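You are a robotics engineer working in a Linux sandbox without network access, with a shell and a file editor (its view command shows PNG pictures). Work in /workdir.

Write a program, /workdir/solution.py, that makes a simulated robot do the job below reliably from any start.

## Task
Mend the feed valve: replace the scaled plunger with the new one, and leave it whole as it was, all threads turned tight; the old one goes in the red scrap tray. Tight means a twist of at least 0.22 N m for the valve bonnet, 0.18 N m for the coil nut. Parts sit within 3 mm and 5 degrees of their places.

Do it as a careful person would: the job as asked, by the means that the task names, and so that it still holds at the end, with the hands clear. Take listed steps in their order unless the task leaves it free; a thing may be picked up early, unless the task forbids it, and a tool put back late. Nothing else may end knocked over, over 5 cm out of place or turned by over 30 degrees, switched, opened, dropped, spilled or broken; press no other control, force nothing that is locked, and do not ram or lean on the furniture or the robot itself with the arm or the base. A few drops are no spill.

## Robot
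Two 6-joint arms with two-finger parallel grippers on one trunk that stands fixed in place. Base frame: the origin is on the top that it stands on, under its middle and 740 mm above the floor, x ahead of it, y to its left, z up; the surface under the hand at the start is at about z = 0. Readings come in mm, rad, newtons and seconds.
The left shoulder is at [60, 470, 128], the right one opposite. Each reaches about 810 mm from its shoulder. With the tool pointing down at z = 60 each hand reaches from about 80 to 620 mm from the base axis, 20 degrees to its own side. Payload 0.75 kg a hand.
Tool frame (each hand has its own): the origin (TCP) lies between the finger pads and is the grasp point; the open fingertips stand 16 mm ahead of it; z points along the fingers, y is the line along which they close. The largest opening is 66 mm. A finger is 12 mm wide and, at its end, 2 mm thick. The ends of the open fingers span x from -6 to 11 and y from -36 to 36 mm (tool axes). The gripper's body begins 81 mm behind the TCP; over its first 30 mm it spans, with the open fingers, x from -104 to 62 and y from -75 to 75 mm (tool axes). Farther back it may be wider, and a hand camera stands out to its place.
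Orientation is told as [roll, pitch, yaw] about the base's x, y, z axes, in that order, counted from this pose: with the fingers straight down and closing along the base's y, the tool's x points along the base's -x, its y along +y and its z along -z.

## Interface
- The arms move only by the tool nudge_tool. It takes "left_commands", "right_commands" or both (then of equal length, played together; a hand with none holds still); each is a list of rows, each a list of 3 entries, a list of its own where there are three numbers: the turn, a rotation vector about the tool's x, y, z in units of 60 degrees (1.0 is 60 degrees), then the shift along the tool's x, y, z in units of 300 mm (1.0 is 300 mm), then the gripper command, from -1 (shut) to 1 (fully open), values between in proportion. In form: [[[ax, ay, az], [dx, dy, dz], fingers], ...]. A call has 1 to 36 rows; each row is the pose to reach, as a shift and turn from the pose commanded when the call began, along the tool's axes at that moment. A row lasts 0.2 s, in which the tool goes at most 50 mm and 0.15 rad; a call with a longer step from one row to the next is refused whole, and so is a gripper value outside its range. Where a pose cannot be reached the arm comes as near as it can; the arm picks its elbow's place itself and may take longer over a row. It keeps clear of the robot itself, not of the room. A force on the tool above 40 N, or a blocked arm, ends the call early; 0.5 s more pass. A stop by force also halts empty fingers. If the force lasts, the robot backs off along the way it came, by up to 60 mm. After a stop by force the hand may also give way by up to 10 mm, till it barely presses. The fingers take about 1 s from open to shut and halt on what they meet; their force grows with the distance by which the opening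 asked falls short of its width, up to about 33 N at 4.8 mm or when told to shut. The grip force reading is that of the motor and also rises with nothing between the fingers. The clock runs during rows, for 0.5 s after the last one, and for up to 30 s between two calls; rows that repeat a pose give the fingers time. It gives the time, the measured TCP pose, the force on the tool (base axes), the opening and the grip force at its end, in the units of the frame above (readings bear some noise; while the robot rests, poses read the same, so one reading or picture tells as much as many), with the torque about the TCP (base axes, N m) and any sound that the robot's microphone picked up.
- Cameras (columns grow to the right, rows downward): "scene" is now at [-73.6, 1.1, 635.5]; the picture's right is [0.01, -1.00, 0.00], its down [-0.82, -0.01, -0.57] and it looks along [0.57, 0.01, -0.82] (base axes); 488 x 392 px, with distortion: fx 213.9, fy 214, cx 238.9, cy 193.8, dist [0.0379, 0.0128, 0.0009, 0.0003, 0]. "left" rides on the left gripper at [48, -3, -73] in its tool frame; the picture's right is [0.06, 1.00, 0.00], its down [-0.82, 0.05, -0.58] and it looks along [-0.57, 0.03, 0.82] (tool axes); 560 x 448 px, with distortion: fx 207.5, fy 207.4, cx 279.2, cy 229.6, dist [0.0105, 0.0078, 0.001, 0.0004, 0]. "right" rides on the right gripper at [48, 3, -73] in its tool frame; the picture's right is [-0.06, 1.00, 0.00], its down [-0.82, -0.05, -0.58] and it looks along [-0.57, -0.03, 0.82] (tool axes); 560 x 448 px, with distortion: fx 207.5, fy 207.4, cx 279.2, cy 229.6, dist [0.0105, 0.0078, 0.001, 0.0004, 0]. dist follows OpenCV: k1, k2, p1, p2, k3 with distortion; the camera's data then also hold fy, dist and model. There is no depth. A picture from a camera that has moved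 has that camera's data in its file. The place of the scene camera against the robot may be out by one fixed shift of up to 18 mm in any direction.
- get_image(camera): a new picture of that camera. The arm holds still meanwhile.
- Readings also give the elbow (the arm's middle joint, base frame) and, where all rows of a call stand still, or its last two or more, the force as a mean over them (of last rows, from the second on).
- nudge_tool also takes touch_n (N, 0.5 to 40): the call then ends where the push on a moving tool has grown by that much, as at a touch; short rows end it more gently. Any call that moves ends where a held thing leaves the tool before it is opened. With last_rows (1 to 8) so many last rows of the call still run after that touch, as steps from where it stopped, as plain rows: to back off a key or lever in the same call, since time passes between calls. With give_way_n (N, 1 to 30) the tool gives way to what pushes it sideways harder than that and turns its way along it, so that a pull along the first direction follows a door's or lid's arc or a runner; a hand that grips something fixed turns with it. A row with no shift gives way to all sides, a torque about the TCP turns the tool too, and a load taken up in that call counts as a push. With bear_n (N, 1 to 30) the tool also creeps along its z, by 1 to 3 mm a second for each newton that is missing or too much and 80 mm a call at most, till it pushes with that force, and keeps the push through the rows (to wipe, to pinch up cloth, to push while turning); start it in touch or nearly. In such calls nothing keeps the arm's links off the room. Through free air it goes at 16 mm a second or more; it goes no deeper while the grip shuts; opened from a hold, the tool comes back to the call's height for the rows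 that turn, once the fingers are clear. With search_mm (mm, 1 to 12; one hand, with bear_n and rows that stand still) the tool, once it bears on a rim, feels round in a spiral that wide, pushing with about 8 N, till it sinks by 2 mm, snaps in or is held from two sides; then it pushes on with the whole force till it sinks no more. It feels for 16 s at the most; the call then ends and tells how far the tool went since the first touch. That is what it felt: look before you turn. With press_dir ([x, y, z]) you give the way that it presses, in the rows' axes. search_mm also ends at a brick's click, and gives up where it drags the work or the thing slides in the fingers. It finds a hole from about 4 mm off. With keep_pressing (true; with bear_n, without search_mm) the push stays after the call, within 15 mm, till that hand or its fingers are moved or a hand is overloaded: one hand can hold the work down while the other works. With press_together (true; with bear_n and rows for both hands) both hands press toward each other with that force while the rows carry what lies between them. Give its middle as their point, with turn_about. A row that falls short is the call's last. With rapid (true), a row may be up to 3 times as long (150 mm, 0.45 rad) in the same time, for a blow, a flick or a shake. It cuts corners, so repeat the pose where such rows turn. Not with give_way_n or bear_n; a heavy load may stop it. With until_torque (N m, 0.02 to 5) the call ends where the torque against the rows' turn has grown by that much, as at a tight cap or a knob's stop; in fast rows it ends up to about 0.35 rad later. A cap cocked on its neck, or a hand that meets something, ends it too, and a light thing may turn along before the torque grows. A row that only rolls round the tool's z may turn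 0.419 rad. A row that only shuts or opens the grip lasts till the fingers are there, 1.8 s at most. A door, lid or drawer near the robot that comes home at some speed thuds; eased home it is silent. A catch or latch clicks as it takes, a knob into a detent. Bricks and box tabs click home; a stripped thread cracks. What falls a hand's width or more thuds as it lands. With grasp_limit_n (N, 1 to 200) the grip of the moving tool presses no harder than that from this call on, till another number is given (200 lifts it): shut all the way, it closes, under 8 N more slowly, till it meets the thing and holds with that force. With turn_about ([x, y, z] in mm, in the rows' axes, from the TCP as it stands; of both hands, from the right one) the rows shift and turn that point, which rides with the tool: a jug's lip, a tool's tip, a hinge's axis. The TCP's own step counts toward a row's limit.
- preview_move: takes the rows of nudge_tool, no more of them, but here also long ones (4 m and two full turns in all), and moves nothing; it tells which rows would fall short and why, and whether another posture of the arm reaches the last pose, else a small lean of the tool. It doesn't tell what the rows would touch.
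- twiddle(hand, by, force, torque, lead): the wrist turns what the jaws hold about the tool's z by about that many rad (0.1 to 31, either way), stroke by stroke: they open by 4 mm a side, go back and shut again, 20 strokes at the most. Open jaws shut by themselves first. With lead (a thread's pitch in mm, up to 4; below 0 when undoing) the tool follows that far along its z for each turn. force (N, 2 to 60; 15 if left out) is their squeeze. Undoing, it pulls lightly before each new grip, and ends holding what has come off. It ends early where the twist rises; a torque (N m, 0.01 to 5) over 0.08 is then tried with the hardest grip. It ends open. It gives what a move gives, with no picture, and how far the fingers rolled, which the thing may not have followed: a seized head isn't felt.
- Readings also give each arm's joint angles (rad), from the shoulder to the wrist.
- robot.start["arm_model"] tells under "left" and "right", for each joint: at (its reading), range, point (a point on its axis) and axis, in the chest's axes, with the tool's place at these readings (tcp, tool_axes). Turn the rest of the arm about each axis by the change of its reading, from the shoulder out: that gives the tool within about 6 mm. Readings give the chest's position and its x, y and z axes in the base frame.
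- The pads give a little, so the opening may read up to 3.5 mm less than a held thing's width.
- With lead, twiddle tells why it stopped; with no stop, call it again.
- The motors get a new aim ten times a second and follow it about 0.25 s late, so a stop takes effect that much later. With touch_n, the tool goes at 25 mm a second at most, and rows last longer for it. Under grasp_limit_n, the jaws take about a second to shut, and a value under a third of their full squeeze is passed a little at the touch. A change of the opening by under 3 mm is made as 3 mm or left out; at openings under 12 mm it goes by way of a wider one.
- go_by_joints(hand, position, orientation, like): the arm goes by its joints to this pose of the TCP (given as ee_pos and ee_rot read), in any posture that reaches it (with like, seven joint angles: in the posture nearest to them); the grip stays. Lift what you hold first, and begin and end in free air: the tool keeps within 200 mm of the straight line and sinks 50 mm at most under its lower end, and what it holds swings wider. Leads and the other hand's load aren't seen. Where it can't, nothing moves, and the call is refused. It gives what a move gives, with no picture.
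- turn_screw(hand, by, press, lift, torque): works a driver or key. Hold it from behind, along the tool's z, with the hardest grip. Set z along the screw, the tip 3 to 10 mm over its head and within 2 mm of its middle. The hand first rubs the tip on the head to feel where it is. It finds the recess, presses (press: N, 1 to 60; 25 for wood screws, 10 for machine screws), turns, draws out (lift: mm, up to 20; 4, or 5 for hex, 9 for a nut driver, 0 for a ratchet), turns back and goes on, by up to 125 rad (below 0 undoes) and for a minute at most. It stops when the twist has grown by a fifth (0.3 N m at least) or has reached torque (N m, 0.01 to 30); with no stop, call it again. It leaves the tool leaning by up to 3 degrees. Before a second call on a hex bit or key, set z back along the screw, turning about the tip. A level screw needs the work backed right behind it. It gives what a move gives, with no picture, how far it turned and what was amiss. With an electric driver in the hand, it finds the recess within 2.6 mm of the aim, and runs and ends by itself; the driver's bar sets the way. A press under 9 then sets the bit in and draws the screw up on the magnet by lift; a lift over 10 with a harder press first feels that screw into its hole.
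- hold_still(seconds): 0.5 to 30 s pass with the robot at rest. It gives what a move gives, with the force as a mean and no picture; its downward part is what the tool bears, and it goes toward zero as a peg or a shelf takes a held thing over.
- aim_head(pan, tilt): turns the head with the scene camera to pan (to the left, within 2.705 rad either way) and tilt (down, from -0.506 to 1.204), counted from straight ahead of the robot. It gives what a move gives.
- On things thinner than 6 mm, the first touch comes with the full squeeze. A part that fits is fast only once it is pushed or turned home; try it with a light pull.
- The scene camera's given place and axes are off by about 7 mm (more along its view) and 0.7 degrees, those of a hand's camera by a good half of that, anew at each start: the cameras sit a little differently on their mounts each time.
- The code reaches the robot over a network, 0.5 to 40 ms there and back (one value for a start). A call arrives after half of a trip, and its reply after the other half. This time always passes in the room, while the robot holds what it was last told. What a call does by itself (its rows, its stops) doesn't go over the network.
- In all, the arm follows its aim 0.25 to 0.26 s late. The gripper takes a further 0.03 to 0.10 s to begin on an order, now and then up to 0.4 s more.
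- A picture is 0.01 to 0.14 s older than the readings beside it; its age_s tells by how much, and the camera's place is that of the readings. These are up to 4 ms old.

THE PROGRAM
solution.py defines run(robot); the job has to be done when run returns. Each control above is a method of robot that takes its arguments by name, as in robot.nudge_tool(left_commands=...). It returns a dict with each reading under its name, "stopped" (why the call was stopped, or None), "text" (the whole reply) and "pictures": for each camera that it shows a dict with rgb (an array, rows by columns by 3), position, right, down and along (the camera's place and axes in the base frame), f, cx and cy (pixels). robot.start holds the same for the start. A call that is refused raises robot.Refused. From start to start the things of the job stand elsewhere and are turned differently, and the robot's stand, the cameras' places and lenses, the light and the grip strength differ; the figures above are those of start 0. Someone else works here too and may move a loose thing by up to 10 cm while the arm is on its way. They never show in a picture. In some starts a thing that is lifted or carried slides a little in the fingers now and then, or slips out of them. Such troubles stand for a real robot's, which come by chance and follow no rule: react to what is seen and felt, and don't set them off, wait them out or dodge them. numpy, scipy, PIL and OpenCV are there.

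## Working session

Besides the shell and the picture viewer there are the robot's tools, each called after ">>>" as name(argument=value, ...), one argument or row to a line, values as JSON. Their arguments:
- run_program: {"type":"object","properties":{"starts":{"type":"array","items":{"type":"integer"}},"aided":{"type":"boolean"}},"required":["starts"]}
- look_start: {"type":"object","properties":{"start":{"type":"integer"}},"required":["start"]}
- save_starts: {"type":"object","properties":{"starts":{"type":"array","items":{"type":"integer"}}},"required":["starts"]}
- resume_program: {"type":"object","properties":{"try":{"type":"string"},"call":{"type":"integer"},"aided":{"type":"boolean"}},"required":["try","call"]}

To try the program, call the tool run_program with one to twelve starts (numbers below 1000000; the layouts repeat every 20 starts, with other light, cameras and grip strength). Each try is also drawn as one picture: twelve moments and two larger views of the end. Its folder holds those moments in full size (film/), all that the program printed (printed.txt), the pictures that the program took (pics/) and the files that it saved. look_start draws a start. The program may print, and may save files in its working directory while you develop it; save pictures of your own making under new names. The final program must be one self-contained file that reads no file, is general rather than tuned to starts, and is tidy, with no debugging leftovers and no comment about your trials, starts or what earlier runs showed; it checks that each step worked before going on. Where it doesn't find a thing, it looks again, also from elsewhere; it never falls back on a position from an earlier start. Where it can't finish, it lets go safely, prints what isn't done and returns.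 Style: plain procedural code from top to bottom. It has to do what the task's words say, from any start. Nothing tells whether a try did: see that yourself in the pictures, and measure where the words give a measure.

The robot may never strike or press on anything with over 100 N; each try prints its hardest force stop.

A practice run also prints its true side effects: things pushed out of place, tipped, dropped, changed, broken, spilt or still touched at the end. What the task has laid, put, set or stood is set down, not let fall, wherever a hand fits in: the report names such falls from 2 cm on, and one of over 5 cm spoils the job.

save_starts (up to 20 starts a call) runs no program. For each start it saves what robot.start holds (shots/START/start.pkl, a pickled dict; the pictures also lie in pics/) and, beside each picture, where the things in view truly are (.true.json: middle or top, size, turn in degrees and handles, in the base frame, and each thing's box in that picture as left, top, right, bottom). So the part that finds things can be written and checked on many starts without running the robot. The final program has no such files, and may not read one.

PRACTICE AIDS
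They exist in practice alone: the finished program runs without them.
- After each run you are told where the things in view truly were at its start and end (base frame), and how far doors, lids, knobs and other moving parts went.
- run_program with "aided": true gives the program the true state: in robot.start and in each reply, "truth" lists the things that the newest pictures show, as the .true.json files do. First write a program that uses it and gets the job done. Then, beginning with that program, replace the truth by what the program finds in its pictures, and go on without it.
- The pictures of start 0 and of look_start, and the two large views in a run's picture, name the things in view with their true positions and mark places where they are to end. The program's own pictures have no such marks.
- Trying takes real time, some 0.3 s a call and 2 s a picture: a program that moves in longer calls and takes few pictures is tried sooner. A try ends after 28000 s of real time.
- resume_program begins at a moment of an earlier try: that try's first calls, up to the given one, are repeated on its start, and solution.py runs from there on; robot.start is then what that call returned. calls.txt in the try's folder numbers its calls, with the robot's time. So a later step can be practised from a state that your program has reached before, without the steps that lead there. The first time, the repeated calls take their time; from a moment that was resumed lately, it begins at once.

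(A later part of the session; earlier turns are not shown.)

```bash
cd /workdir && cat src/10_math.py src/20_shapes.py src/30_vision.py
```

```text
import math

import cv2
import numpy as np
from scipy.spatial.transform import Rotation

inv = np.linalg.inv
norm = np.linalg.norm


# ---------------------------------------------------------------- frames

def rot(v):
    return cv2.Rodrigues(np.asarray(v, float))[0]


def rotvec(R):
    return Rotation.from_matrix(R[:3, :3]).as_rotvec()


def frame(p=(0, 0, 0), R=np.eye(3)):
    M = np.eye(4)
    M[:3, :3], M[:3, 3] = R, p
    return M


def twist(d):
    return frame(d[:3], rot(d[3:]))


def untwist(M):
    return np.r_[M[:3, 3], rotvec(M)]


def apply(M, P):
    return np.asarray(P, float) @ M[:3, :3].T + M[:3, 3]


def upright(x, y, z, yaw=0.0):
    return frame((x, y, z), rot((0, 0, yaw)))


def raised(M, dz):
    return frame((0, 0, dz)) @ M


def yaw_of(M):
    return math.atan2(-M[0, 1], M[1, 1])


def wrap(a):
    return (a + math.pi) % (2 * math.pi) - math.pi


DOWN = np.diag([-1.0, 1.0, -1.0])


def pointing(yaw=0.0, lean=0.0):
    """Tool axes for fingers that point down, leaning forward by `lean`."""
    return rot((0, 0, yaw)) @ rot((0, -lean, 0)) @ DOWN


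# ---------------------------------------------------------------- shapes
# A shape is a list of convex solids. Each solid keeps its faces (to hide what
# lies behind it) and points along its edges (to be matched with a picture).
# Edge letters: t = top rim, b = bottom rim, v = sides.

def prism(foot, z0, z1, top=None, at=np.eye(4), edges="tbv", creases="", fillet=0.0,
          side_fillet=None, step=2.0, counts=None, name=""):
    n = len(foot)
    lo = np.c_[foot, np.full(n, z0)]
    hi = np.c_[foot if top is None else top, np.full(n, z1)]
    side = np.cross(np.roll(lo, -1, 0) - lo, hi - lo)
    side /= norm(side, axis=1)[:, None]
    normals = np.vstack([side, (0, 0, -1), (0, 0, 1)])
    offsets = np.r_[(side * lo).sum(1), -z0, z1]
    side_fillet = fillet if side_fillet is None else side_fillet
    rows, made = [], []
    for i in range(n):
        j = (i + 1) % n
        for kind, a, b, other, radius in (("t", hi[i], hi[j], normals[-1], fillet),
                                          ("b", lo[i], lo[j], normals[-2], fillet),
                                          ("v", lo[i], hi[i], side[i - 1], side_fillet)):
            if kind not in edges:
                continue
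            length = norm(b - a)
            count = counts[len(made)] if counts else max(1, round(length / step))
            made.append(count)
            span = 1 - min(0.5, 2 * (max(fillet, side_fillet) + 0.8) / length) if n < 9 else 1
            core = (a + b) / 2 - (side[i] + other) / (1 + side[i] @ other) * radius
            for u in ((np.arange(count) + 0.5) / count - 0.5) * span:
                rows.append(np.r_[core + u * (b - a), (b - a) / length, side[i], other,
                                  radius, kind in creases, "tbv".index(kind)])
    E = np.array(rows).reshape(-1, 15)
    E[:, :3] = apply(at, E[:, :3])
    for c in (3, 6, 9):
        E[:, c:c + 3] = E[:, c:c + 3] @ at[:3, :3].T
    normals = normals @ at[:3, :3].T
    return dict(nrm=normals, off=offsets + normals @ at[:3, 3], E=E, cnt=made, name=name)


def oblong(x0, x1, y0, y1):
    (x0, x1), (y0, y1) = sorted((x0, x1)), sorted((y0, y1))
    return np.array([(x0, y0), (x1, y0), (x1, y1), (x0, y1)], float)


def polygon(radius, sides, phase=0.0):
    a = np.arange(sides) * 2 * math.pi / sides + phase
    return np.c_[np.cos(a), np.sin(a)] * radius


def box(x0, x1, y0, y1, z0, z1, **options):
    return prism(oblong(x0, x1, y0, y1), z0, z1, **options)


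def rod(radius, z0, z1, sides=32, top_radius=None, phase=0.0, **options):
    top = None if top_radius is None else polygon(top_radius, sides, phase)
    return prism(polygon(radius, sides, phase), min(z0, z1), max(z0, z1), top=top,
                 side_fillet=0.0, **options)


def board_shape():
    solids = [box(-170, 170, -420, 420, 0, 12, edges="t", step=10, fillet=2.2, name="board")]
    for a in (-1, 1):
        for b in (-1, 1):
            solids += [box(a * 7.7, a * 50, b * 50.5, b * 64.8, 12, 20.5, edges="t", step=4, name="cleat"),
                       box(a * 35.7, a * 50, b * 23, b * 50.5, 12, 20.5, edges="t", step=4, name="cleat2"),
                       rod(3.5, 19.5, 22.5, 12, at=frame((a * 42.8, b * 57.7, 0)), edges="t", creases="t", name="screw")]
    return solids + [rod(14.9, 12, 26.8, at=frame((-30, -170, 0)), edges="")]


def body_shape():
    ports = frame((0, 0, 37.4), rot((-math.pi / 2, 0, 0)))
    solids = [box(-34.9, 34.9, -49.8, 49.8, 12, 15.4, edges="t", step=4, name="plate"),
              box(-20, 20, -23.8, 23.8, 15.4, 53.6, step=3, fillet=5.3, name="block"),
              box(-20.1, -19, -15.3, 15.3, 28.7, 42, creases="tbv", step=3, name="flow"),
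              rod(20.5, 53, 58, edges=""), rod(14.8, 58, 73.5, edges="tv", creases="t"), hole(9.0, 73.5)]
    for b in (-1, 1):
        solids += [rod(15.7, b * 36.4, b * 53.9, 6, phase=math.pi / 6, at=ports, creases="v", name="hex"),
                   rod(9.1, b * 53.9, b * 61.8, 24, at=ports, name="cap"),
                   rod(12.2, b * 23.8, b * 36.4, 24, at=ports, edges="v", name="neck")]
    return solids


def finger_shape(opening, whole=False):
    """The two fingertips in the tool frame, or the whole fingers with a margin."""
    z, k, m = (-62, 2.6, 1.2) if whole else (-14, 1.0, 0.0)
    solids = []
    for b in (-1, 1):
        y = opening / 2
        tip = oblong(-1 - m, 8.6 + m, b * (y - m / 2), b * (y + 2.5 + m))
        root = oblong(-1 - 5.1 * k - m, 8.6 + 6.7 * k + m, b * (y - m / 2), b * (y + 2.5 + 10.6 * k + 3 * m))
        solids.append(prism(root, z, 16 + m, top=tip, edges="" if whole else "tv", step=1.5, name="tip"))
    return solids


def hole(radius, z):
    return rod(radius, z - 0.1, z + 0.1, 20, edges="t", creases="t")


def plunger_shape():
    return [rod(5.2, 58.5, 60.7, 24, top_radius=6.9, edges="b"), rod(6.9, 60.7, 100, 24, creases="t"),
            rod(6.9, 100, 101.5, 24, top_radius=5.5, edges="t", creases="t"), rod(3.8, 101.5, 109.2, 16, edges="tv")]


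# Each part's frame is that of the board when the part is in its place.
SHAPES = {
    "board": board_shape(),
    "body": body_shape(),
    "bonnet": [rod(21.2, 58, 78.8, 48, edges="tv"), rod(9.95, 78.8, 118, edges="v", step=3),
               rod(9.95, 118, 120.6, top_radius=8, edges="t"), rod(3.9, 120.6, 143.7, 20, edges="tv", creases="t")],
    "coil": [box(-22.1, 22.1, -21.9, 21.9, 78.6, 121.8, fillet=0.5, side_fillet=4.6),
             box(-22.2, -21, -15.4, 15.4, 88.2, 111.5, creases="tbv", step=3)],
    "washer": [rod(17.95, 121.8, 129.4, 48, fillet=0.5)],
    "nut": [rod(14.15, 133.4, 143.5, 40, fillet=0.5), hole(4.1, 143.5)],
    "old plunger": plunger_shape(),
    "new plunger": plunger_shape(),
    "tray": [box(-50, 50, -65, 65, 12, 16, edges="")]
            + [box(b * 47, b * 50, -65, 65, 16, 40, edges="") for b in (-1, 1)]
            + [box(-50, 50, b * 62, b * 65, 16, 40, edges="") for b in (-1, 1)],
}

# bottom: its lowest point; grip: the height of the TCP that holds it; entry: the top of what it goes
# onto or into. Threaded parts have their thread's travel (mm) and turn (rad), and the twist that is tight (N m).
PLUNGER = dict(bottom=58.5, width=14, grip=99, entry=74)
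PARTS = {
    "nut": dict(bottom=129.7, width=28.3, grip=149, entry=145, travel=7.8, turn=39.0, tight=0.18),
    "washer": dict(bottom=121.8, width=36, grip=138.8, entry=145),
    "coil": dict(bottom=78.6, width=44, grip=103, entry=145),
    "bonnet": dict(bottom=58, width=43, grip=79, entry=111, travel=6.0, turn=18.8, tight=0.22),
    "old plunger": PLUNGER,
    "new plunger": PLUNGER,
}
PAD_MIDDLE = 3.8
# Rings that tell a standing part: colour, height, inner and outer radius, weight.
PLUNGER_MARKS = [("steel", 102, 0, 6, 1), ("steel", 102, 10, 15, -1), ("brass", 70, 0, 25, -2)]
MARKS = {
    "nut": [("brass", 143.5, 6, 12.5, 1), ("brass", 143.5, 17, 22, -1)],
    "washer": [("green", 129.4, 7, 16, 1), ("green", 129.4, 20, 25, -1)],
    "coil": [("black", 121.8, 12, 20, 1), ("black", 121.8, 33, 38, -1)],
    "bonnet": [("brass", 78.8, 13, 19.5, 0.7), ("steel", 120.6, 0, 8, 0.5), ("brass", 78.8, 27, 32, -0.7)],
    "old plunger": PLUNGER_MARKS,
    "new plunger": PLUNGER_MARKS,
}
BOARD_TOP, TRAY_FLOOR = 12.0, 16.0


# ---------------------------------------------------------------- pictures

def prepare(picture):
    """Add brightness and two colour differences, in which edges are sought."""
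    cam = dict(picture)
    x = 20 * np.sqrt(cv2.GaussianBlur(cam["rgb"].astype(np.float32), (0, 0), 0.6) + 8)
    cam["tones"] = np.dstack([x.mean(2), 1.6 * (x[..., 0] - x[..., 1]), 1.3 * (x[..., 1] - x[..., 2])])
    cam["size"] = np.array(cam["rgb"].shape[1::-1])
    return cam


def given_pose(cam):
    axes = np.array([cam["right"], cam["down"], cam["along"]]).T
    return frame(cam["position"], Rotation.from_matrix(axes).as_matrix())


def project(cam, P):
    z = np.maximum(P[..., 2], 1.0)
    x, y = P[..., 0] / z, P[..., 1] / z
    r2 = np.minimum(x * x + y * y, 4)
    k1, k2, p1, p2, k3 = cam["dist"]
    g = 1 + r2 * (k1 + r2 * (k2 + r2 * k3))
    return np.stack([(x * g + 2 * p1 * x * y + p2 * (r2 + 2 * x * x)) * cam["f"] + cam["cx"],
                     (y * g + p1 * (r2 + 2 * y * y) + 2 * p2 * x * y) * cam["fy"] + cam["cy"]], -1)


def entry(solid, eye, rays):
    """How far along each ray from the eye it enters the solid (inf: it misses)."""
    slope = rays @ solid["nrm"].T
    slope[np.abs(slope) < 1e-9] = 1e-9
    t = (solid["off"] - 0.05 - solid["nrm"] @ eye) / slope
    first = np.where(slope < 0, t, -np.inf).max(1)
    last = np.where(slope > 0, t, np.inf).min(1)
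    return np.where((first < last) & (last > 0), first, np.inf)


def outline(cam, shape, M, others=()):
    """Edge points of a shape at pose M (camera frame) that nothing hides.

    Columns: point, direction along the edge, outward direction, solid."""
    eye = inv(M)[:3, 3]
    found = []
    for i, solid in enumerate(shape):
        E = solid["E"]
        a = ((eye - E[:, :3]) * E[:, 6:9]).sum(1)
        b = ((eye - E[:, :3]) * E[:, 9:12]).sum(1)
        rim = a * b < 0
        k = np.nonzero(rim | ((a > 0) & (b > 0) & (E[:, 13] > 0)))[0]
        out = E[k, 6:9] * np.where(rim, abs(b), 1)[k, None] + E[k, 9:12] * np.where(rim, abs(a), 1)[k, None]
        out /= norm(out, axis=1)[:, None]
        found.append(np.c_[E[k, :3] + out * E[k, 12:13], E[k, 3:6], out, np.full(len(k), i), k, rim[k], E[k, 14]])
    O = np.vstack(found)
    P = apply(M, O[:, :3])
    uv = project(cam, P)
    inside = (P[:, 2] > 15) & ((uv > 5) & (uv < cam["size"] - 6)).all(1)
    O, P = O[inside], P[inside]
    seen = np.ones(len(O), bool)
    limit = 1 - 0.4 / norm(P, axis=1)
    for solids, pose in [(shape, M), *others]:
        back = inv(pose)
        rays = P @ back[:3, :3].T
        for i, solid in enumerate(solids):
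            hidden = entry(solid, back[:3, 3], rays) < limit
            seen &= ~(hidden & (O[:, 9] != i)) if pose is M else ~hidden
    return O[seen]


def across(cam, M, O):
    """Pixels of edge points, and unit vectors across their edges (outward)."""
    P = apply(M, O[:, :3])
    uv = project(cam, P)
    t = project(cam, P + 0.3 * O[:, 3:6] @ M[:3, :3].T) - uv
    n = t[:, ::-1] * (-1, 1) / (norm(t, axis=1)[:, None] + 1e-9)
    out = project(cam, P + 0.3 * O[:, 6:9] @ M[:3, :3].T) - uv
    return uv, n * np.where((out * n).sum(1) < 0, -1, 1)[:, None]


def match_edges(cam, M, O, reach):
    """For each edge point the picture's edge within about `reach` pixels, and its weight."""
    uv, n = across(cam, M, O)
    half = math.ceil(2.5 * reach) + 1.5
    s = np.arange(-half, half + 0.1, 0.5)
    profile = 0
    for k in (-1, 0, 1):
        g = (uv[:, None] + s[None, :, None] * n[:, None] + k * (n[:, ::-1] * (1, -1))[:, None]).astype(np.float32)
        profile += cv2.remap(cam["tones"], g[..., 0], g[..., 1], cv2.INTER_CUBIC,
                             borderMode=cv2.BORDER_REPLICATE) / 3
    m, s = norm(profile[:, 2:] - profile[:, :-2], axis=2), s[1:-1]
    peak = (m[:, 1:-1] >= m[:, :-2]) & (m[:, 1:-1] > m[:, 2:])
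    merit = np.sqrt(m[:, 1:-1]) * peak * np.exp(-0.5 * (s[1:-1] / (1.3 * reach)) ** 2)
    i, k = np.arange(len(O)), merit.argmax(1) + 1
    a, b, c = m[i, k - 1], m[i, k], m[i, k + 1]
    weight = np.clip((b - 3) / 9, 0, 1) * peak.any(1)
    shift = np.where(weight > 0, s[k] + 0.25 * (a - c) / np.minimum(a - 2 * b + c, -1e-6), 0)
    return uv + shift[:, None] * n, n, weight


def edge_maps(cam):
    """Edge strength of the picture for eight directions."""
    if "maps" not in cam:
        tones = cv2.GaussianBlur(cam["tones"], (0, 0), 0.8)
        gx, gy = cv2.Sobel(tones, -1, 1, 0) / 8, cv2.Sobel(tones, -1, 0, 1) / 8
        total = np.sqrt((gx * gx + gy * gy).sum(2)) + 1e-3
        maps = []
        for a in np.arange(8) * math.pi / 8:
            m = np.minimum(total / 10, 1) * (norm(gx * math.cos(a) + gy * math.sin(a), axis=2) / total) ** 6
            m = cv2.GaussianBlur(cv2.dilate(m, np.ones((3, 3))), (0, 0), 1.2)
            maps.append(m - 0.7 * cv2.blur(m, (21, 21)))
        cam["maps"] = np.array(maps)
    return cam["maps"]


def likeliest(cam, M, O, poses, count, apart=4.0):
    """Of many poses near M, the few distinct ones whose edges best lie on the picture's."""
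    O = O[::max(1, len(O) // 160)]
    maps = edge_maps(cam)
    n = across(cam, M, O)[1]
    way = np.round(np.arctan2(n[:, 1], n[:, 0]) / (math.pi / 8)).astype(int) % 8
    scores, marks = [], []
    for k in range(0, len(poses), 400):
        some = poses[k:k + 400]
        uv = project(cam, O[:, :3] @ some[:, :3, :3].transpose(0, 2, 1) + some[:, None, :3, 3])
        u = np.clip(np.round(uv).astype(int), 0, cam["size"] - 1)
        scores.append((maps[way, u[..., 1], u[..., 0]] * (abs(u - uv) < 1).all(2)).mean(1))
        marks.append(uv[:, ::max(1, len(O) // 8)])
    scores, marks = np.concatenate(scores), np.concatenate(marks)
    best = []
    for _ in range(count):
        i = scores.argmax()
        best.append(poses[i])
        scores[norm(marks - marks[i], axis=2).mean(1) < apart] = -9
    return best


def grid(x=(0,), y=(0,), z=(0,), rx=(0,), ry=(0,), rz=(0,)):
    """All small moves with these shifts (mm) and turns (degrees)."""
    g = np.array(np.meshgrid(x, y, z, rx, ry, rz), float).reshape(6, -1).T
    moves = np.tile(np.eye(4), (len(g), 1, 1))
    moves[:, :3, 3] = g[:, :3]
    moves[:, :3, :3] = Rotation.from_rotvec(np.radians(g[:, 3:])).as_matrix()
    return moves


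def spread(half, step):
    return np.arange(-round(half / step), round(half / step) + 1) * step
```

```bash
cd /workdir && cat src/40_arm.py src/50_look.py src/55_find.py
```

```text
# ---------------------------------------------------------------- arm model
# The joint readings are off by some degrees, so each arm carries a vector of
# errors that every picture of its camera refines.

JOINTS = [0, 1, 3, 4, 5, 6]
BASE, OFFSET, SAG, PLAY, MOUNT = slice(0, 6), slice(6, 12), slice(12, 18), slice(18, 24), slice(24, 30)
DEGREE = math.pi / 180
PLAY_SIGMA = np.array([0.1, 0.1, 0.15, 0.2, 0.2, 0.3]) * DEGREE
ERROR_SIGMA = np.r_[15, 15, 1, 0.002, 0.002, 0.02,
                    np.array([2, 1, 1.5, 3.5, 2, 3.5]) * DEGREE,
                    np.array([0.01, 0.7, 1.5, 1.5, 1.5, 0.01]) * DEGREE,
                    PLAY_SIGMA, 3, 3, 3, np.full(3, 0.3 * DEGREE)]

ARMS = {}
THINGS = {}
NOW = {}


def read_pose(reply, hand):
    R = Rotation.from_euler("xyz", reply[hand + "_ee_rot"]).as_matrix()
    return frame(reply[hand + "_ee_pos"], R @ DOWN)


def note(reply):
    NOW["reply"] = reply
    for hand, arm in ARMS.items():
        arm["q"] = np.array(reply[hand + "_joint angles"])[JOINTS] * arm["signs"]
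        arm["width"] = reply[hand + "_grip_width"]
    return reply


def set_up_arm(start, hand):
    """Take over the arm's model, with the wrist's roll counted about the tool's z."""
    model, chest = start["arm_model"][hand], np.array(start["chest position"])
    axes = np.array(model["axis"])[JOINTS]
    signs = np.r_[np.ones(5), np.sign(axes[5] @ model["tool_axes"][2])]
    ARMS[hand] = dict(
        hand=hand, signs=signs, zero=np.array(model["at"])[JOINTS] * signs,
        axes=axes * (signs / norm(axes, axis=1))[:, None],
        points=np.array(model["point"])[JOINTS] + chest, limits=np.array(model["range"])[JOINTS],
        tool=frame(model["tcp"] + chest, Rotation.from_matrix(np.array(model["tool_axes"]).T).as_matrix()),
        mount=inv(read_pose(start, hand)) @ given_pose(start["pictures"][hand]),
        errors=np.zeros(30), cover=np.diag(ERROR_SIGMA ** 2), lead=np.zeros((2, 6)), grip=1.0, holds=None,
        looked_from=np.zeros(6))


def forward(arm, q):
    """Tool pose and Jacobian of the ideal arm in the base frame."""
    M, axes, points = np.eye(4), [], []
    for axis, point, angle in zip(arm["axes"], arm["points"], q - arm["zero"]):
        axes.append(M[:3, :3] @ axis)
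        points.append(apply(M, point))
        R = rot(axis * angle)
        M = M @ frame(point - R @ point, R)
    M = M @ arm["tool"]
    return M, np.vstack([np.cross(axes, M[:3, 3] - np.array(points)).T, np.array(axes).T])


def gravity_load(arm, q):
    M, J = forward(arm, q)
    return (J[3:].T @ np.cross(M[:3, 2], (0, 0, 100)) - J[2]) / 500


def tool_pose(arm, q=None, errors=None):
    """Where the tool truly is, in the board's frame, at these joint readings."""
    q = arm["q"] if q is None else q
    e = arm["errors"] if errors is None else errors
    true_q = q + e[OFFSET] + e[PLAY] + e[SAG] * gravity_load(arm, q)
    return twist(e[BASE]) @ NOW["base"] @ forward(arm, true_q)[0]


def mount_pose(arm, errors=None):
    return arm["mount"] @ twist((arm["errors"] if errors is None else errors)[MOUNT])


def camera_pose(arm, errors=None):
    return tool_pose(arm, None, errors) @ mount_pose(arm, errors)


def true_jacobian(arm, q):
    J, R = forward(arm, q + arm["errors"][OFFSET])[1], NOW["base"][:3, :3]
    return np.vstack([R @ J[:3], R @ J[3:]])


def shoulder(arm):
    return apply(twist(arm["errors"][BASE]) @ NOW["base"], arm["points"][1])


def reaching(arm, p):
    """The direction from the shoulder to a point, and the least lean of the tool that reaches it with ease."""
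    d = np.asarray(p, float) - shoulder(arm)
    lean = 0.0
    while lean < 1.2 and math.hypot(norm(d[:2]) - 200 * math.sin(lean), d[2] + 200 * math.cos(lean)) > 572:
        lean += 0.02
    return math.atan2(d[1], d[0]), lean


def hovering(arm, p, yaw=0.0):
    """A tool pose at this point, as nearly upright as the arm's reach allows."""
    outward, lean = reaching(arm, p)
    return frame(p, pointing(outward, lean) @ rot((0, 0, outward - yaw)))


def joints_for(arm, goal, q):
    """Joint readings at which the tool is truly at the goal, or None."""
    low, high = arm["limits"].T + np.outer((1, -1), (0.03, 0.03, 0.12, 0.03, 0.03, 0.03))
    for _ in range(40):
        M = tool_pose(arm, q)
        miss = np.r_[goal[:3, 3] - M[:3, 3], 200 * rotvec(goal[:3, :3] @ M[:3, :3].T)]
        if abs(miss).max() < 0.02:
            return q
        J = true_jacobian(arm, q) * np.array([[1], [1], [1], [200], [200], [200]])
        step = np.linalg.solve(J.T @ J + 4 * np.eye(6), J.T @ miss)
        q = np.clip(q + step * min(1, 0.4 / abs(step).max()), low, high)
    return None


# ---------------------------------------------------------------- looking
# THINGS holds each thing's pose: in the board's frame or, while a hand holds
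# it, in that hand's tool frame. One fit moves the arm's errors and the things'
# poses together until the shapes' edges lie on the picture's.

FIXED = (1e-3,) * 3 + (1e-5,) * 3
IN_NEST = (0.25, 0.25, 1e-3, 1e-5, 1e-5, 0.004)
ON_VALVE = (0.3, 0.3, 0.3, 0.002, 0.002, 0.02)
ON_AXIS = (0.4, 0.4, 3, 0.002, 0.002, 0.05)
IN_BORE = (0.4, 0.4, 0.3, 0.02, 0.02, 0.01)
STANDING = (3, 3, 0.05, 1e-4, 1e-4, 0.1)
JUST_TAKEN = (1, 0.5, 0.7, 0.005, 0.01, 0.02)
IN_HAND = (0.3, 0.3, 2, 0.003, 0.008, 0.01)


def add_thing(name, pose, freedom, shape=None):
    THINGS[name] = dict(shape=SHAPES[shape or name], pose=pose, freedom=freedom, hand=None)


def place_of(name):
    thing = THINGS[name]
    return tool_pose(ARMS[thing["hand"]]) @ thing["pose"] if thing["hand"] else thing["pose"]


def view_of(arm, errors, poses):
    """Shapes and their poses in the arm's camera."""
    to_camera, from_tool = inv(camera_pose(arm, errors)), inv(mount_pose(arm, errors))
    view = {name: (THINGS[name]["shape"], (from_tool if THINGS[name]["hand"] else to_camera) @ pose)
            for name, pose in poses.items()}
    view["fingers"] = (NOW["fingers"], from_tool)
    view["tips"] = (NOW["tips"], from_tool)
    return view


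def poses_for(arm):
    return {name: thing["pose"] for name, thing in THINGS.items() if thing["hand"] in (None, arm["hand"])}


def outline_in(cam, view, name):
    others = [view[other] for other in view if other not in (name, "tips")] if name != "tips" else []
    return outline(cam, *view[name], others)


def pivot_of(name):
    """The point that a thing tips about: between the fingers, or at its foot."""
    return frame((0, 0, PARTS[name]["grip" if THINGS[name]["hand"] else "bottom"] if name in PARTS else 0))


def fit(arm, cam, names, reaches, errors=None, poses=None):
    """Fit the named things and the arm's errors to one picture, from an optional first guess."""
    errors = arm["errors"] if errors is None else errors
    poses = {**poses_for(arm), **(poses or {})}
    loose = [name for name in names if name in THINGS]
    pivots = {name: pivot_of(name) for name in loose}
    anchors = {name: inv(poses[name] @ pivots[name]) for name in loose}
    prior = np.zeros((30 + 6 * len(loose),) * 2)
    prior[:30, :30] = inv(arm["cover"])
    prior[30:, 30:] = np.diag(np.array([THINGS[name]["freedom"] for name in loose], float).ravel() ** -2)
    steps = np.diag(ERROR_SIGMA / 100)
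    here, mounted = inv(camera_pose(arm, errors)), inv(mount_pose(arm, errors))
    by_arm = np.array([untwist(here @ camera_pose(arm, errors + s)) / s.sum() for s in steps]).T
    by_mount = np.array([untwist(mounted @ mount_pose(arm, errors + s)) / s.sum() for s in steps]).T
    for turn, reach in enumerate(reaches):
        view = view_of(arm, errors, poses)
        if turn % 2 == 0:
            outlines = {name: outline_in(cam, view, name) for name in names}
            outlines = {name: O for name, O in outlines.items() if len(O) > 5}
        matches = {name: match_edges(cam, view[name][1], O, reach) for name, O in outlines.items()}
        for _ in range(3):
            view = view_of(arm, errors, poses)
            moved = np.concatenate([errors - arm["errors"]]
                                   + [untwist(anchors[name] @ poses[name] @ pivots[name]) for name in loose])
            H, slope, quality, misses = prior.copy(), prior @ moved, dict.fromkeys(names, 0.0), {}
            for name, (target, n, weight) in matches.items():
                X, M = outlines[name][:, :3], view[name][1]
                P = apply(M, X)
                slack = np.maximum(1, 125 / P[:, 2])
                miss = ((project(cam, P) - target) * n).sum(1) / slack
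                g = np.c_[n, -(n * P[:, :2]).sum(1) / P[:, 2]] * (cam["f"] / P[:, 2] / slack)[:, None]
                J = np.zeros((len(X), len(H)))
                rides = name == "tips" or THINGS[name]["hand"]
                J[:, :30] = -np.c_[g, np.cross(P, g)] @ (by_mount if rides else by_arm)
                if name in loose:
                    k = 30 + 6 * loose.index(name)
                    J[:, k:k + 6] = np.c_[g @ M[:3, :3], np.cross(X - pivots[name][:3, 3], g @ M[:3, :3])]
                w = weight / (1 + (miss / (0.45 * reach)) ** 2) ** 2
                H += (J.T * w) @ J
                slope += (J.T * w) @ miss
                quality[name] = float((weight * (abs(miss) < 0.8)).mean())
                misses[name] = miss
            step = -np.linalg.solve(H, slope)
            errors = errors + step[:30]
            for k, name in enumerate(loose):
                poses[name] = poses[name] @ pivots[name] @ twist(step[30 + 6 * k:36 + 6 * k]) @ inv(pivots[name])
    return dict(errors=errors, poses=poses, cover=inv(H)[:30, :30], quality=quality,
                count={name: len(outlines.get(name, ())) for name in names},
                outlines=outlines, matches=matches, misses=misses)


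def accept(arm, result, names=None):
    arm["errors"], arm["cover"] = result["errors"], result["cover"]
    for name in result["quality"] if names is None else names:
        if name in THINGS:
            THINGS[name]["pose"] = result["poses"][name]


def allow_shift(arm, size):
    """Allow that the board has slid by about this much."""
    arm["cover"] = arm["cover"] + np.diag(np.r_[size, size, 0, 0, 0, size / 400, np.zeros(24)] ** 2)


def snap(robot, arm):
    """Take a picture. The joints' play is no longer known where they have moved."""
    cam = prepare(robot.get_image(camera=arm["hand"])["pictures"][arm["hand"]])
    keep = np.ones(30)
    keep[PLAY] = 0.9 * np.exp(-abs(arm["q"] - arm["looked_from"]) / 0.15)
    arm["errors"] = arm["errors"] * keep
    arm["cover"] = arm["cover"] * np.outer(keep, keep) + np.diag((1 - keep ** 2) * ERROR_SIGMA ** 2)
    arm["looked_from"] = arm["q"]
    allow_shift(arm, 0.15)
    NOW["fingers"], NOW["tips"] = finger_shape(arm["width"], whole=True), finger_shape(arm["width"])
    return cam


def errors_for(arm, camera):
    """The likeliest errors of the arm that put its camera at this pose."""
    errors = arm["errors"]
    for _ in range(3):
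        here = inv(camera_pose(arm, errors))
        J = np.array([untwist(here @ camera_pose(arm, errors + s)) / s.sum() for s in np.diag(ERROR_SIGMA / 100)]).T
        gain = arm["cover"] @ J.T @ inv(J @ arm["cover"] @ J.T + np.diag([25] * 3 + [1e-7] * 3))
        errors = errors + gain @ untwist(here @ camera)
    return errors


def landmarks():
    return [name for name, thing in THINGS.items() if thing["freedom"] in (FIXED, IN_NEST, ON_VALVE)]


def fixtures(arm):
    """The landmarks, where the camera is near enough to the valve to see them well."""
    return landmarks() if norm(tool_pose(arm)[:2, 3]) < 260 else ["board"]


def overall(result):
    counts = result["count"]
    return sum(result["quality"][n] * counts[n] for n in counts) / max(30, sum(counts.values()))


def take_bearings(arm, cam, wide=False):
    """Find the camera's true pose from the board and the valve. Tells whether that worked."""
    names = landmarks()
    result = fit(arm, cam, names, (3, 2, 1.5, 1))
    if wide or overall(result) < 0.6:
        view = view_of(arm, arm["errors"], poses_for(arm))
        M, edges = view["board"][1], []
        for name in names:
            O, P = outline_in(cam, view, name), THINGS[name]["pose"]
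            edges.append(np.c_[apply(P, O[:, :3]), O[:, 3:6] @ P[:3, :3].T, O[:, 6:9] @ P[:3, :3].T])
        if len(np.vstack(edges)) < 20:
            return False
        half = 13 if wide else 4
        turns = grid(rx=spread(half, 0.8), ry=spread(half, 0.8), rz=spread(0.7 * half, 2))
        for guess in likeliest(cam, M, np.vstack(edges), turns @ M, 5 if wide else 2):
            other = fit(arm, cam, names, (5, 4, 3, 2, 1.5, 1), errors_for(arm, inv(guess)))
            result = max(result, other, key=overall)
    report(arm, cam, result)
    if overall(result) < 0.5:
        return False
    accept(arm, result)
    return True


def find_fingertips(arm, cam):
    """Find how the camera sits on the hand."""
    shape, M = view_of(arm, arm["errors"], {})["tips"]
    results = []
    for guess in likeliest(cam, M, outline(cam, shape, M), M @ grid(*[spread(9, 1)] * 3), 3):
        errors = arm["errors"].copy()
        errors[MOUNT] = untwist(inv(arm["mount"]) @ inv(guess))
        results.append(fit(arm, cam, ["tips"], (3, 2, 1.5, 1), errors))
    result = max(results, key=overall)
    report(arm, cam, result)
    if overall(result) < 0.75:
        return False
    accept(arm, result)
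    return True


def find_board(picture):
    """The board's pose in the base frame from a picture of the scene camera, and how well it fits."""
    cam = prepare(picture)
    to_camera = inv(given_pose(cam))
    shape = [solid for name in ("board", "body", "coil", "washer", "nut") for solid in SHAPES[name]]
    best = None
    M = to_camera @ frame((350, 0, 0))
    O = outline(cam, shape, M)
    rim = O[:, 9] == 0
    O = np.vstack([O[rim][::2], O[~rim][::max(1, (~rim).sum() // 60)]])
    guesses = M @ grid(spread(120, 6), spread(240, 6), rz=spread(12, 3))
    return inv(to_camera) @ likeliest(cam, M, O, guesses, 1)[0]


def report(arm, cam, result):
    pass


# ---------------------------------------------------------------- finding loose things
# The picture is laid onto a level plane over the board, where a part's upper
# face shows as a ring of its colour. The edge fit then confirms and refines it.

CELL = 1.5
PLANE = np.stack(np.meshgrid(spread(260, CELL), spread(500, CELL), indexing="ij"), -1)
ON_BOARD = (abs(PLANE) < (166, 416)).all(2)
BY_VALVE = (abs(PLANE) < (53, 68)).all(2)


def laid_flat(arm, cam, z):
    """Redness, yellowness and brightness over the plane at height z, and where the plane is in view."""
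    if "tints" not in cam:
        x = np.log(cv2.GaussianBlur(cam["rgb"].astype(np.float32), (0, 0), 0.7) + 4)
        cam["tints"] = np.dstack([x[..., 0] - x[..., 1], x[..., 1] - x[..., 2], x[..., :2].mean(2)])
        cam["free"] = free_view(arm, cam)
    P = apply(inv(camera_pose(arm)), np.dstack([PLANE, np.full(PLANE.shape[:2], z)]))
    u, v = project(cam, P).astype(np.float32).transpose(2, 0, 1)
    seen = (cv2.remap(cam["free"], u, v, cv2.INTER_NEAREST) > 0) & (P[..., 2] > 0.5 * norm(P, axis=2))
    return cv2.remap(cam["tints"], u, v, cv2.INTER_LINEAR), seen


def free_view(arm, cam):
    """The part of the picture that the gripper and its load leave free."""
    free = np.full(cam["rgb"].shape[:2], 1, np.uint8)
    from_tool = inv(mount_pose(arm))
    y = arm["width"] / 2 - 1.5
    for b in (-1, 1):
        corners = [(10, b * y, 18), (-3, b * y, 18), (-18, b * y, -62), (30, b * y, -55),
                   (10, b * (y + 8), 18), (22, b * (y + 90), -40), (-18, b * (y + 60), -62)]
        cv2.fillConvexPoly(free, cv2.convexHull(project(cam, apply(from_tool, corners)).astype(np.int32)), 0)
    if arm["holds"]:
        thing = THINGS[arm["holds"]]
        P = apply(from_tool @ thing["pose"], np.vstack([solid["E"][:, :3] for solid in thing["shape"]]))
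        cv2.fillConvexPoly(free, cv2.convexHull(project(cam, P).astype(np.int32)), 0)
    return cv2.erode(free, np.ones((5, 5)))


def colour_map(arm, cam, colour, z):
    """How much each cell of the plane at height z has this colour, judged against the board's wood."""
    if "wood" not in cam:
        tints, seen = laid_flat(arm, cam, BOARD_TOP)
        some = tints[seen & ON_BOARD & (tints[..., 0] > 0.1) & (tints[..., 0] < 0.5)]
        cam["wood"] = np.median(some, 0) if len(some) > 100 else np.array([0.24, 0.42, 4.7])
    tints, seen = laid_flat(arm, cam, z)
    red, yellow, light = (tints - cam["wood"]).transpose(2, 0, 1)

    def above(x, low, high):
        return np.clip((x - low) / (high - low), 0, 1)

    pale = above(-red - yellow, 0.2, 0.42) * above(red, -0.55, -0.4)
    maps = {"brass": above(yellow, 0.12, 0.32) * above(-red, -0.3, -0.18),
            "green": above(-red, 0.42, 0.6),
            "red": above(red, 0.35, 0.6),
            "steel": pale * above(light, -1.3, -0.8),
            "black": pale * above(-light, 0.6, 1.0)}
    maps["other"] = np.max(list(maps.values()), 0)
    return maps[colour].astype(np.float32), seen


def ring_mean(values, seen, inner, outer):
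    """The mean over a ring round each cell, and the share of that ring that is in view."""
    r = np.hypot(*np.meshgrid(*[spread(outer, CELL)] * 2))
    ring = ((r >= inner) & (r <= outer)).astype(np.float32)
    share = cv2.filter2D(seen.astype(np.float32), -1, ring / ring.sum())
    return cv2.filter2D(values * seen, -1, ring / ring.sum()) / np.maximum(share, 0.05), share


def standing(name, x, y, yaw=0.0, floor=BOARD_TOP):
    return upright(x, y, floor - PARTS[name]["bottom"], yaw)


def face_scores(arm, cam, name):
    """For each cell of the board, how much it looks as if the part stood there."""
    scores, shares = 0, []
    for colour, z, inner, outer, weight in MARKS[name]:
        values, seen = colour_map(arm, cam, colour, z - PARTS[name]["bottom"] + BOARD_TOP)
        mean, share = ring_mean(values, seen, inner, outer)
        scores = scores + weight * mean
        shares.append(share)
    return scores * (shares[0] > 0.6) * (ON_BOARD & ~BY_VALVE)


def spot(arm, cam, name, near, radius):
    """Find the part standing on the board within this radius of a point. Tells whether it is there."""
    thing = THINGS[name]
    scores = face_scores(arm, cam, name) * (norm(PLANE - near, axis=2) < radius)
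    for _ in range(4):
        best = np.unravel_index(scores.argmax(), scores.shape)
        if scores[best] < 0.3:
            break
        guess = standing(name, *PLANE[best], yaw_of(thing["pose"]))
        if name == "coil":
            M = inv(camera_pose(arm)) @ guess
            moves = grid(spread(6, 1.5), spread(6, 1.5), rz=spread(45, 3))
            guess = camera_pose(arm) @ likeliest(cam, M, outline(cam, thing["shape"], M), M @ moves, 1)[0]
        result = fit(arm, cam, fixtures(arm) + [name], (3, 2, 1.5, 1, 1), poses={name: guess})
        result["score"] = scores[best]
        report(arm, cam, result)
        if result["quality"][name] > (0.25 if "plunger" in name else 0.5):
            accept(arm, result)
            return True
        scores[norm(PLANE - PLANE[best], axis=2) < 12] = 0
    return False


def spot_tray(arm, cam):
    """Find the tray as a red oblong. Tells whether enough of it is in view."""
    (low, low_seen), (high, high_seen) = (colour_map(arm, cam, "red", z) for z in (TRAY_FLOOR, 38))
    outside = (low < 0.5) & low_seen | (high < 0.5) & high_seen
    votes = (low_seen & high_seen & ~outside).astype(np.float32) - outside
    x, y = np.meshgrid(spread(96, CELL), spread(96, CELL), indexing="ij")
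    best = (0.0, None)
    for yaw in spread(90, 6) * DEGREE:
        c, s = math.cos(yaw), math.sin(yaw)
        floor = (abs(x * c + y * s) < 48) & (abs(y * c - x * s) < 63)
        scores = cv2.filter2D(votes, -1, floor / floor.sum(), borderType=cv2.BORDER_CONSTANT)
        if scores.max() > best[0]:
            best = scores.max(), upright(*PLANE[scores > scores.max() - 0.01].mean(0), 0, yaw)
    if best[0] < 0.6:
        return False
    add_thing("tray", best[1], STANDING)
    return True


def is_bare(arm, cam, xy):
    """Whether the board is seen to be empty round this point."""
    for z in (BOARD_TOP, 55):
        values, seen = colour_map(arm, cam, "other", z)
        near = (norm(PLANE - xy, axis=2) < 38) & seen & ON_BOARD
        if (values[near] > 0.6).sum() * CELL ** 2 > 40:
            return False
    return True
```

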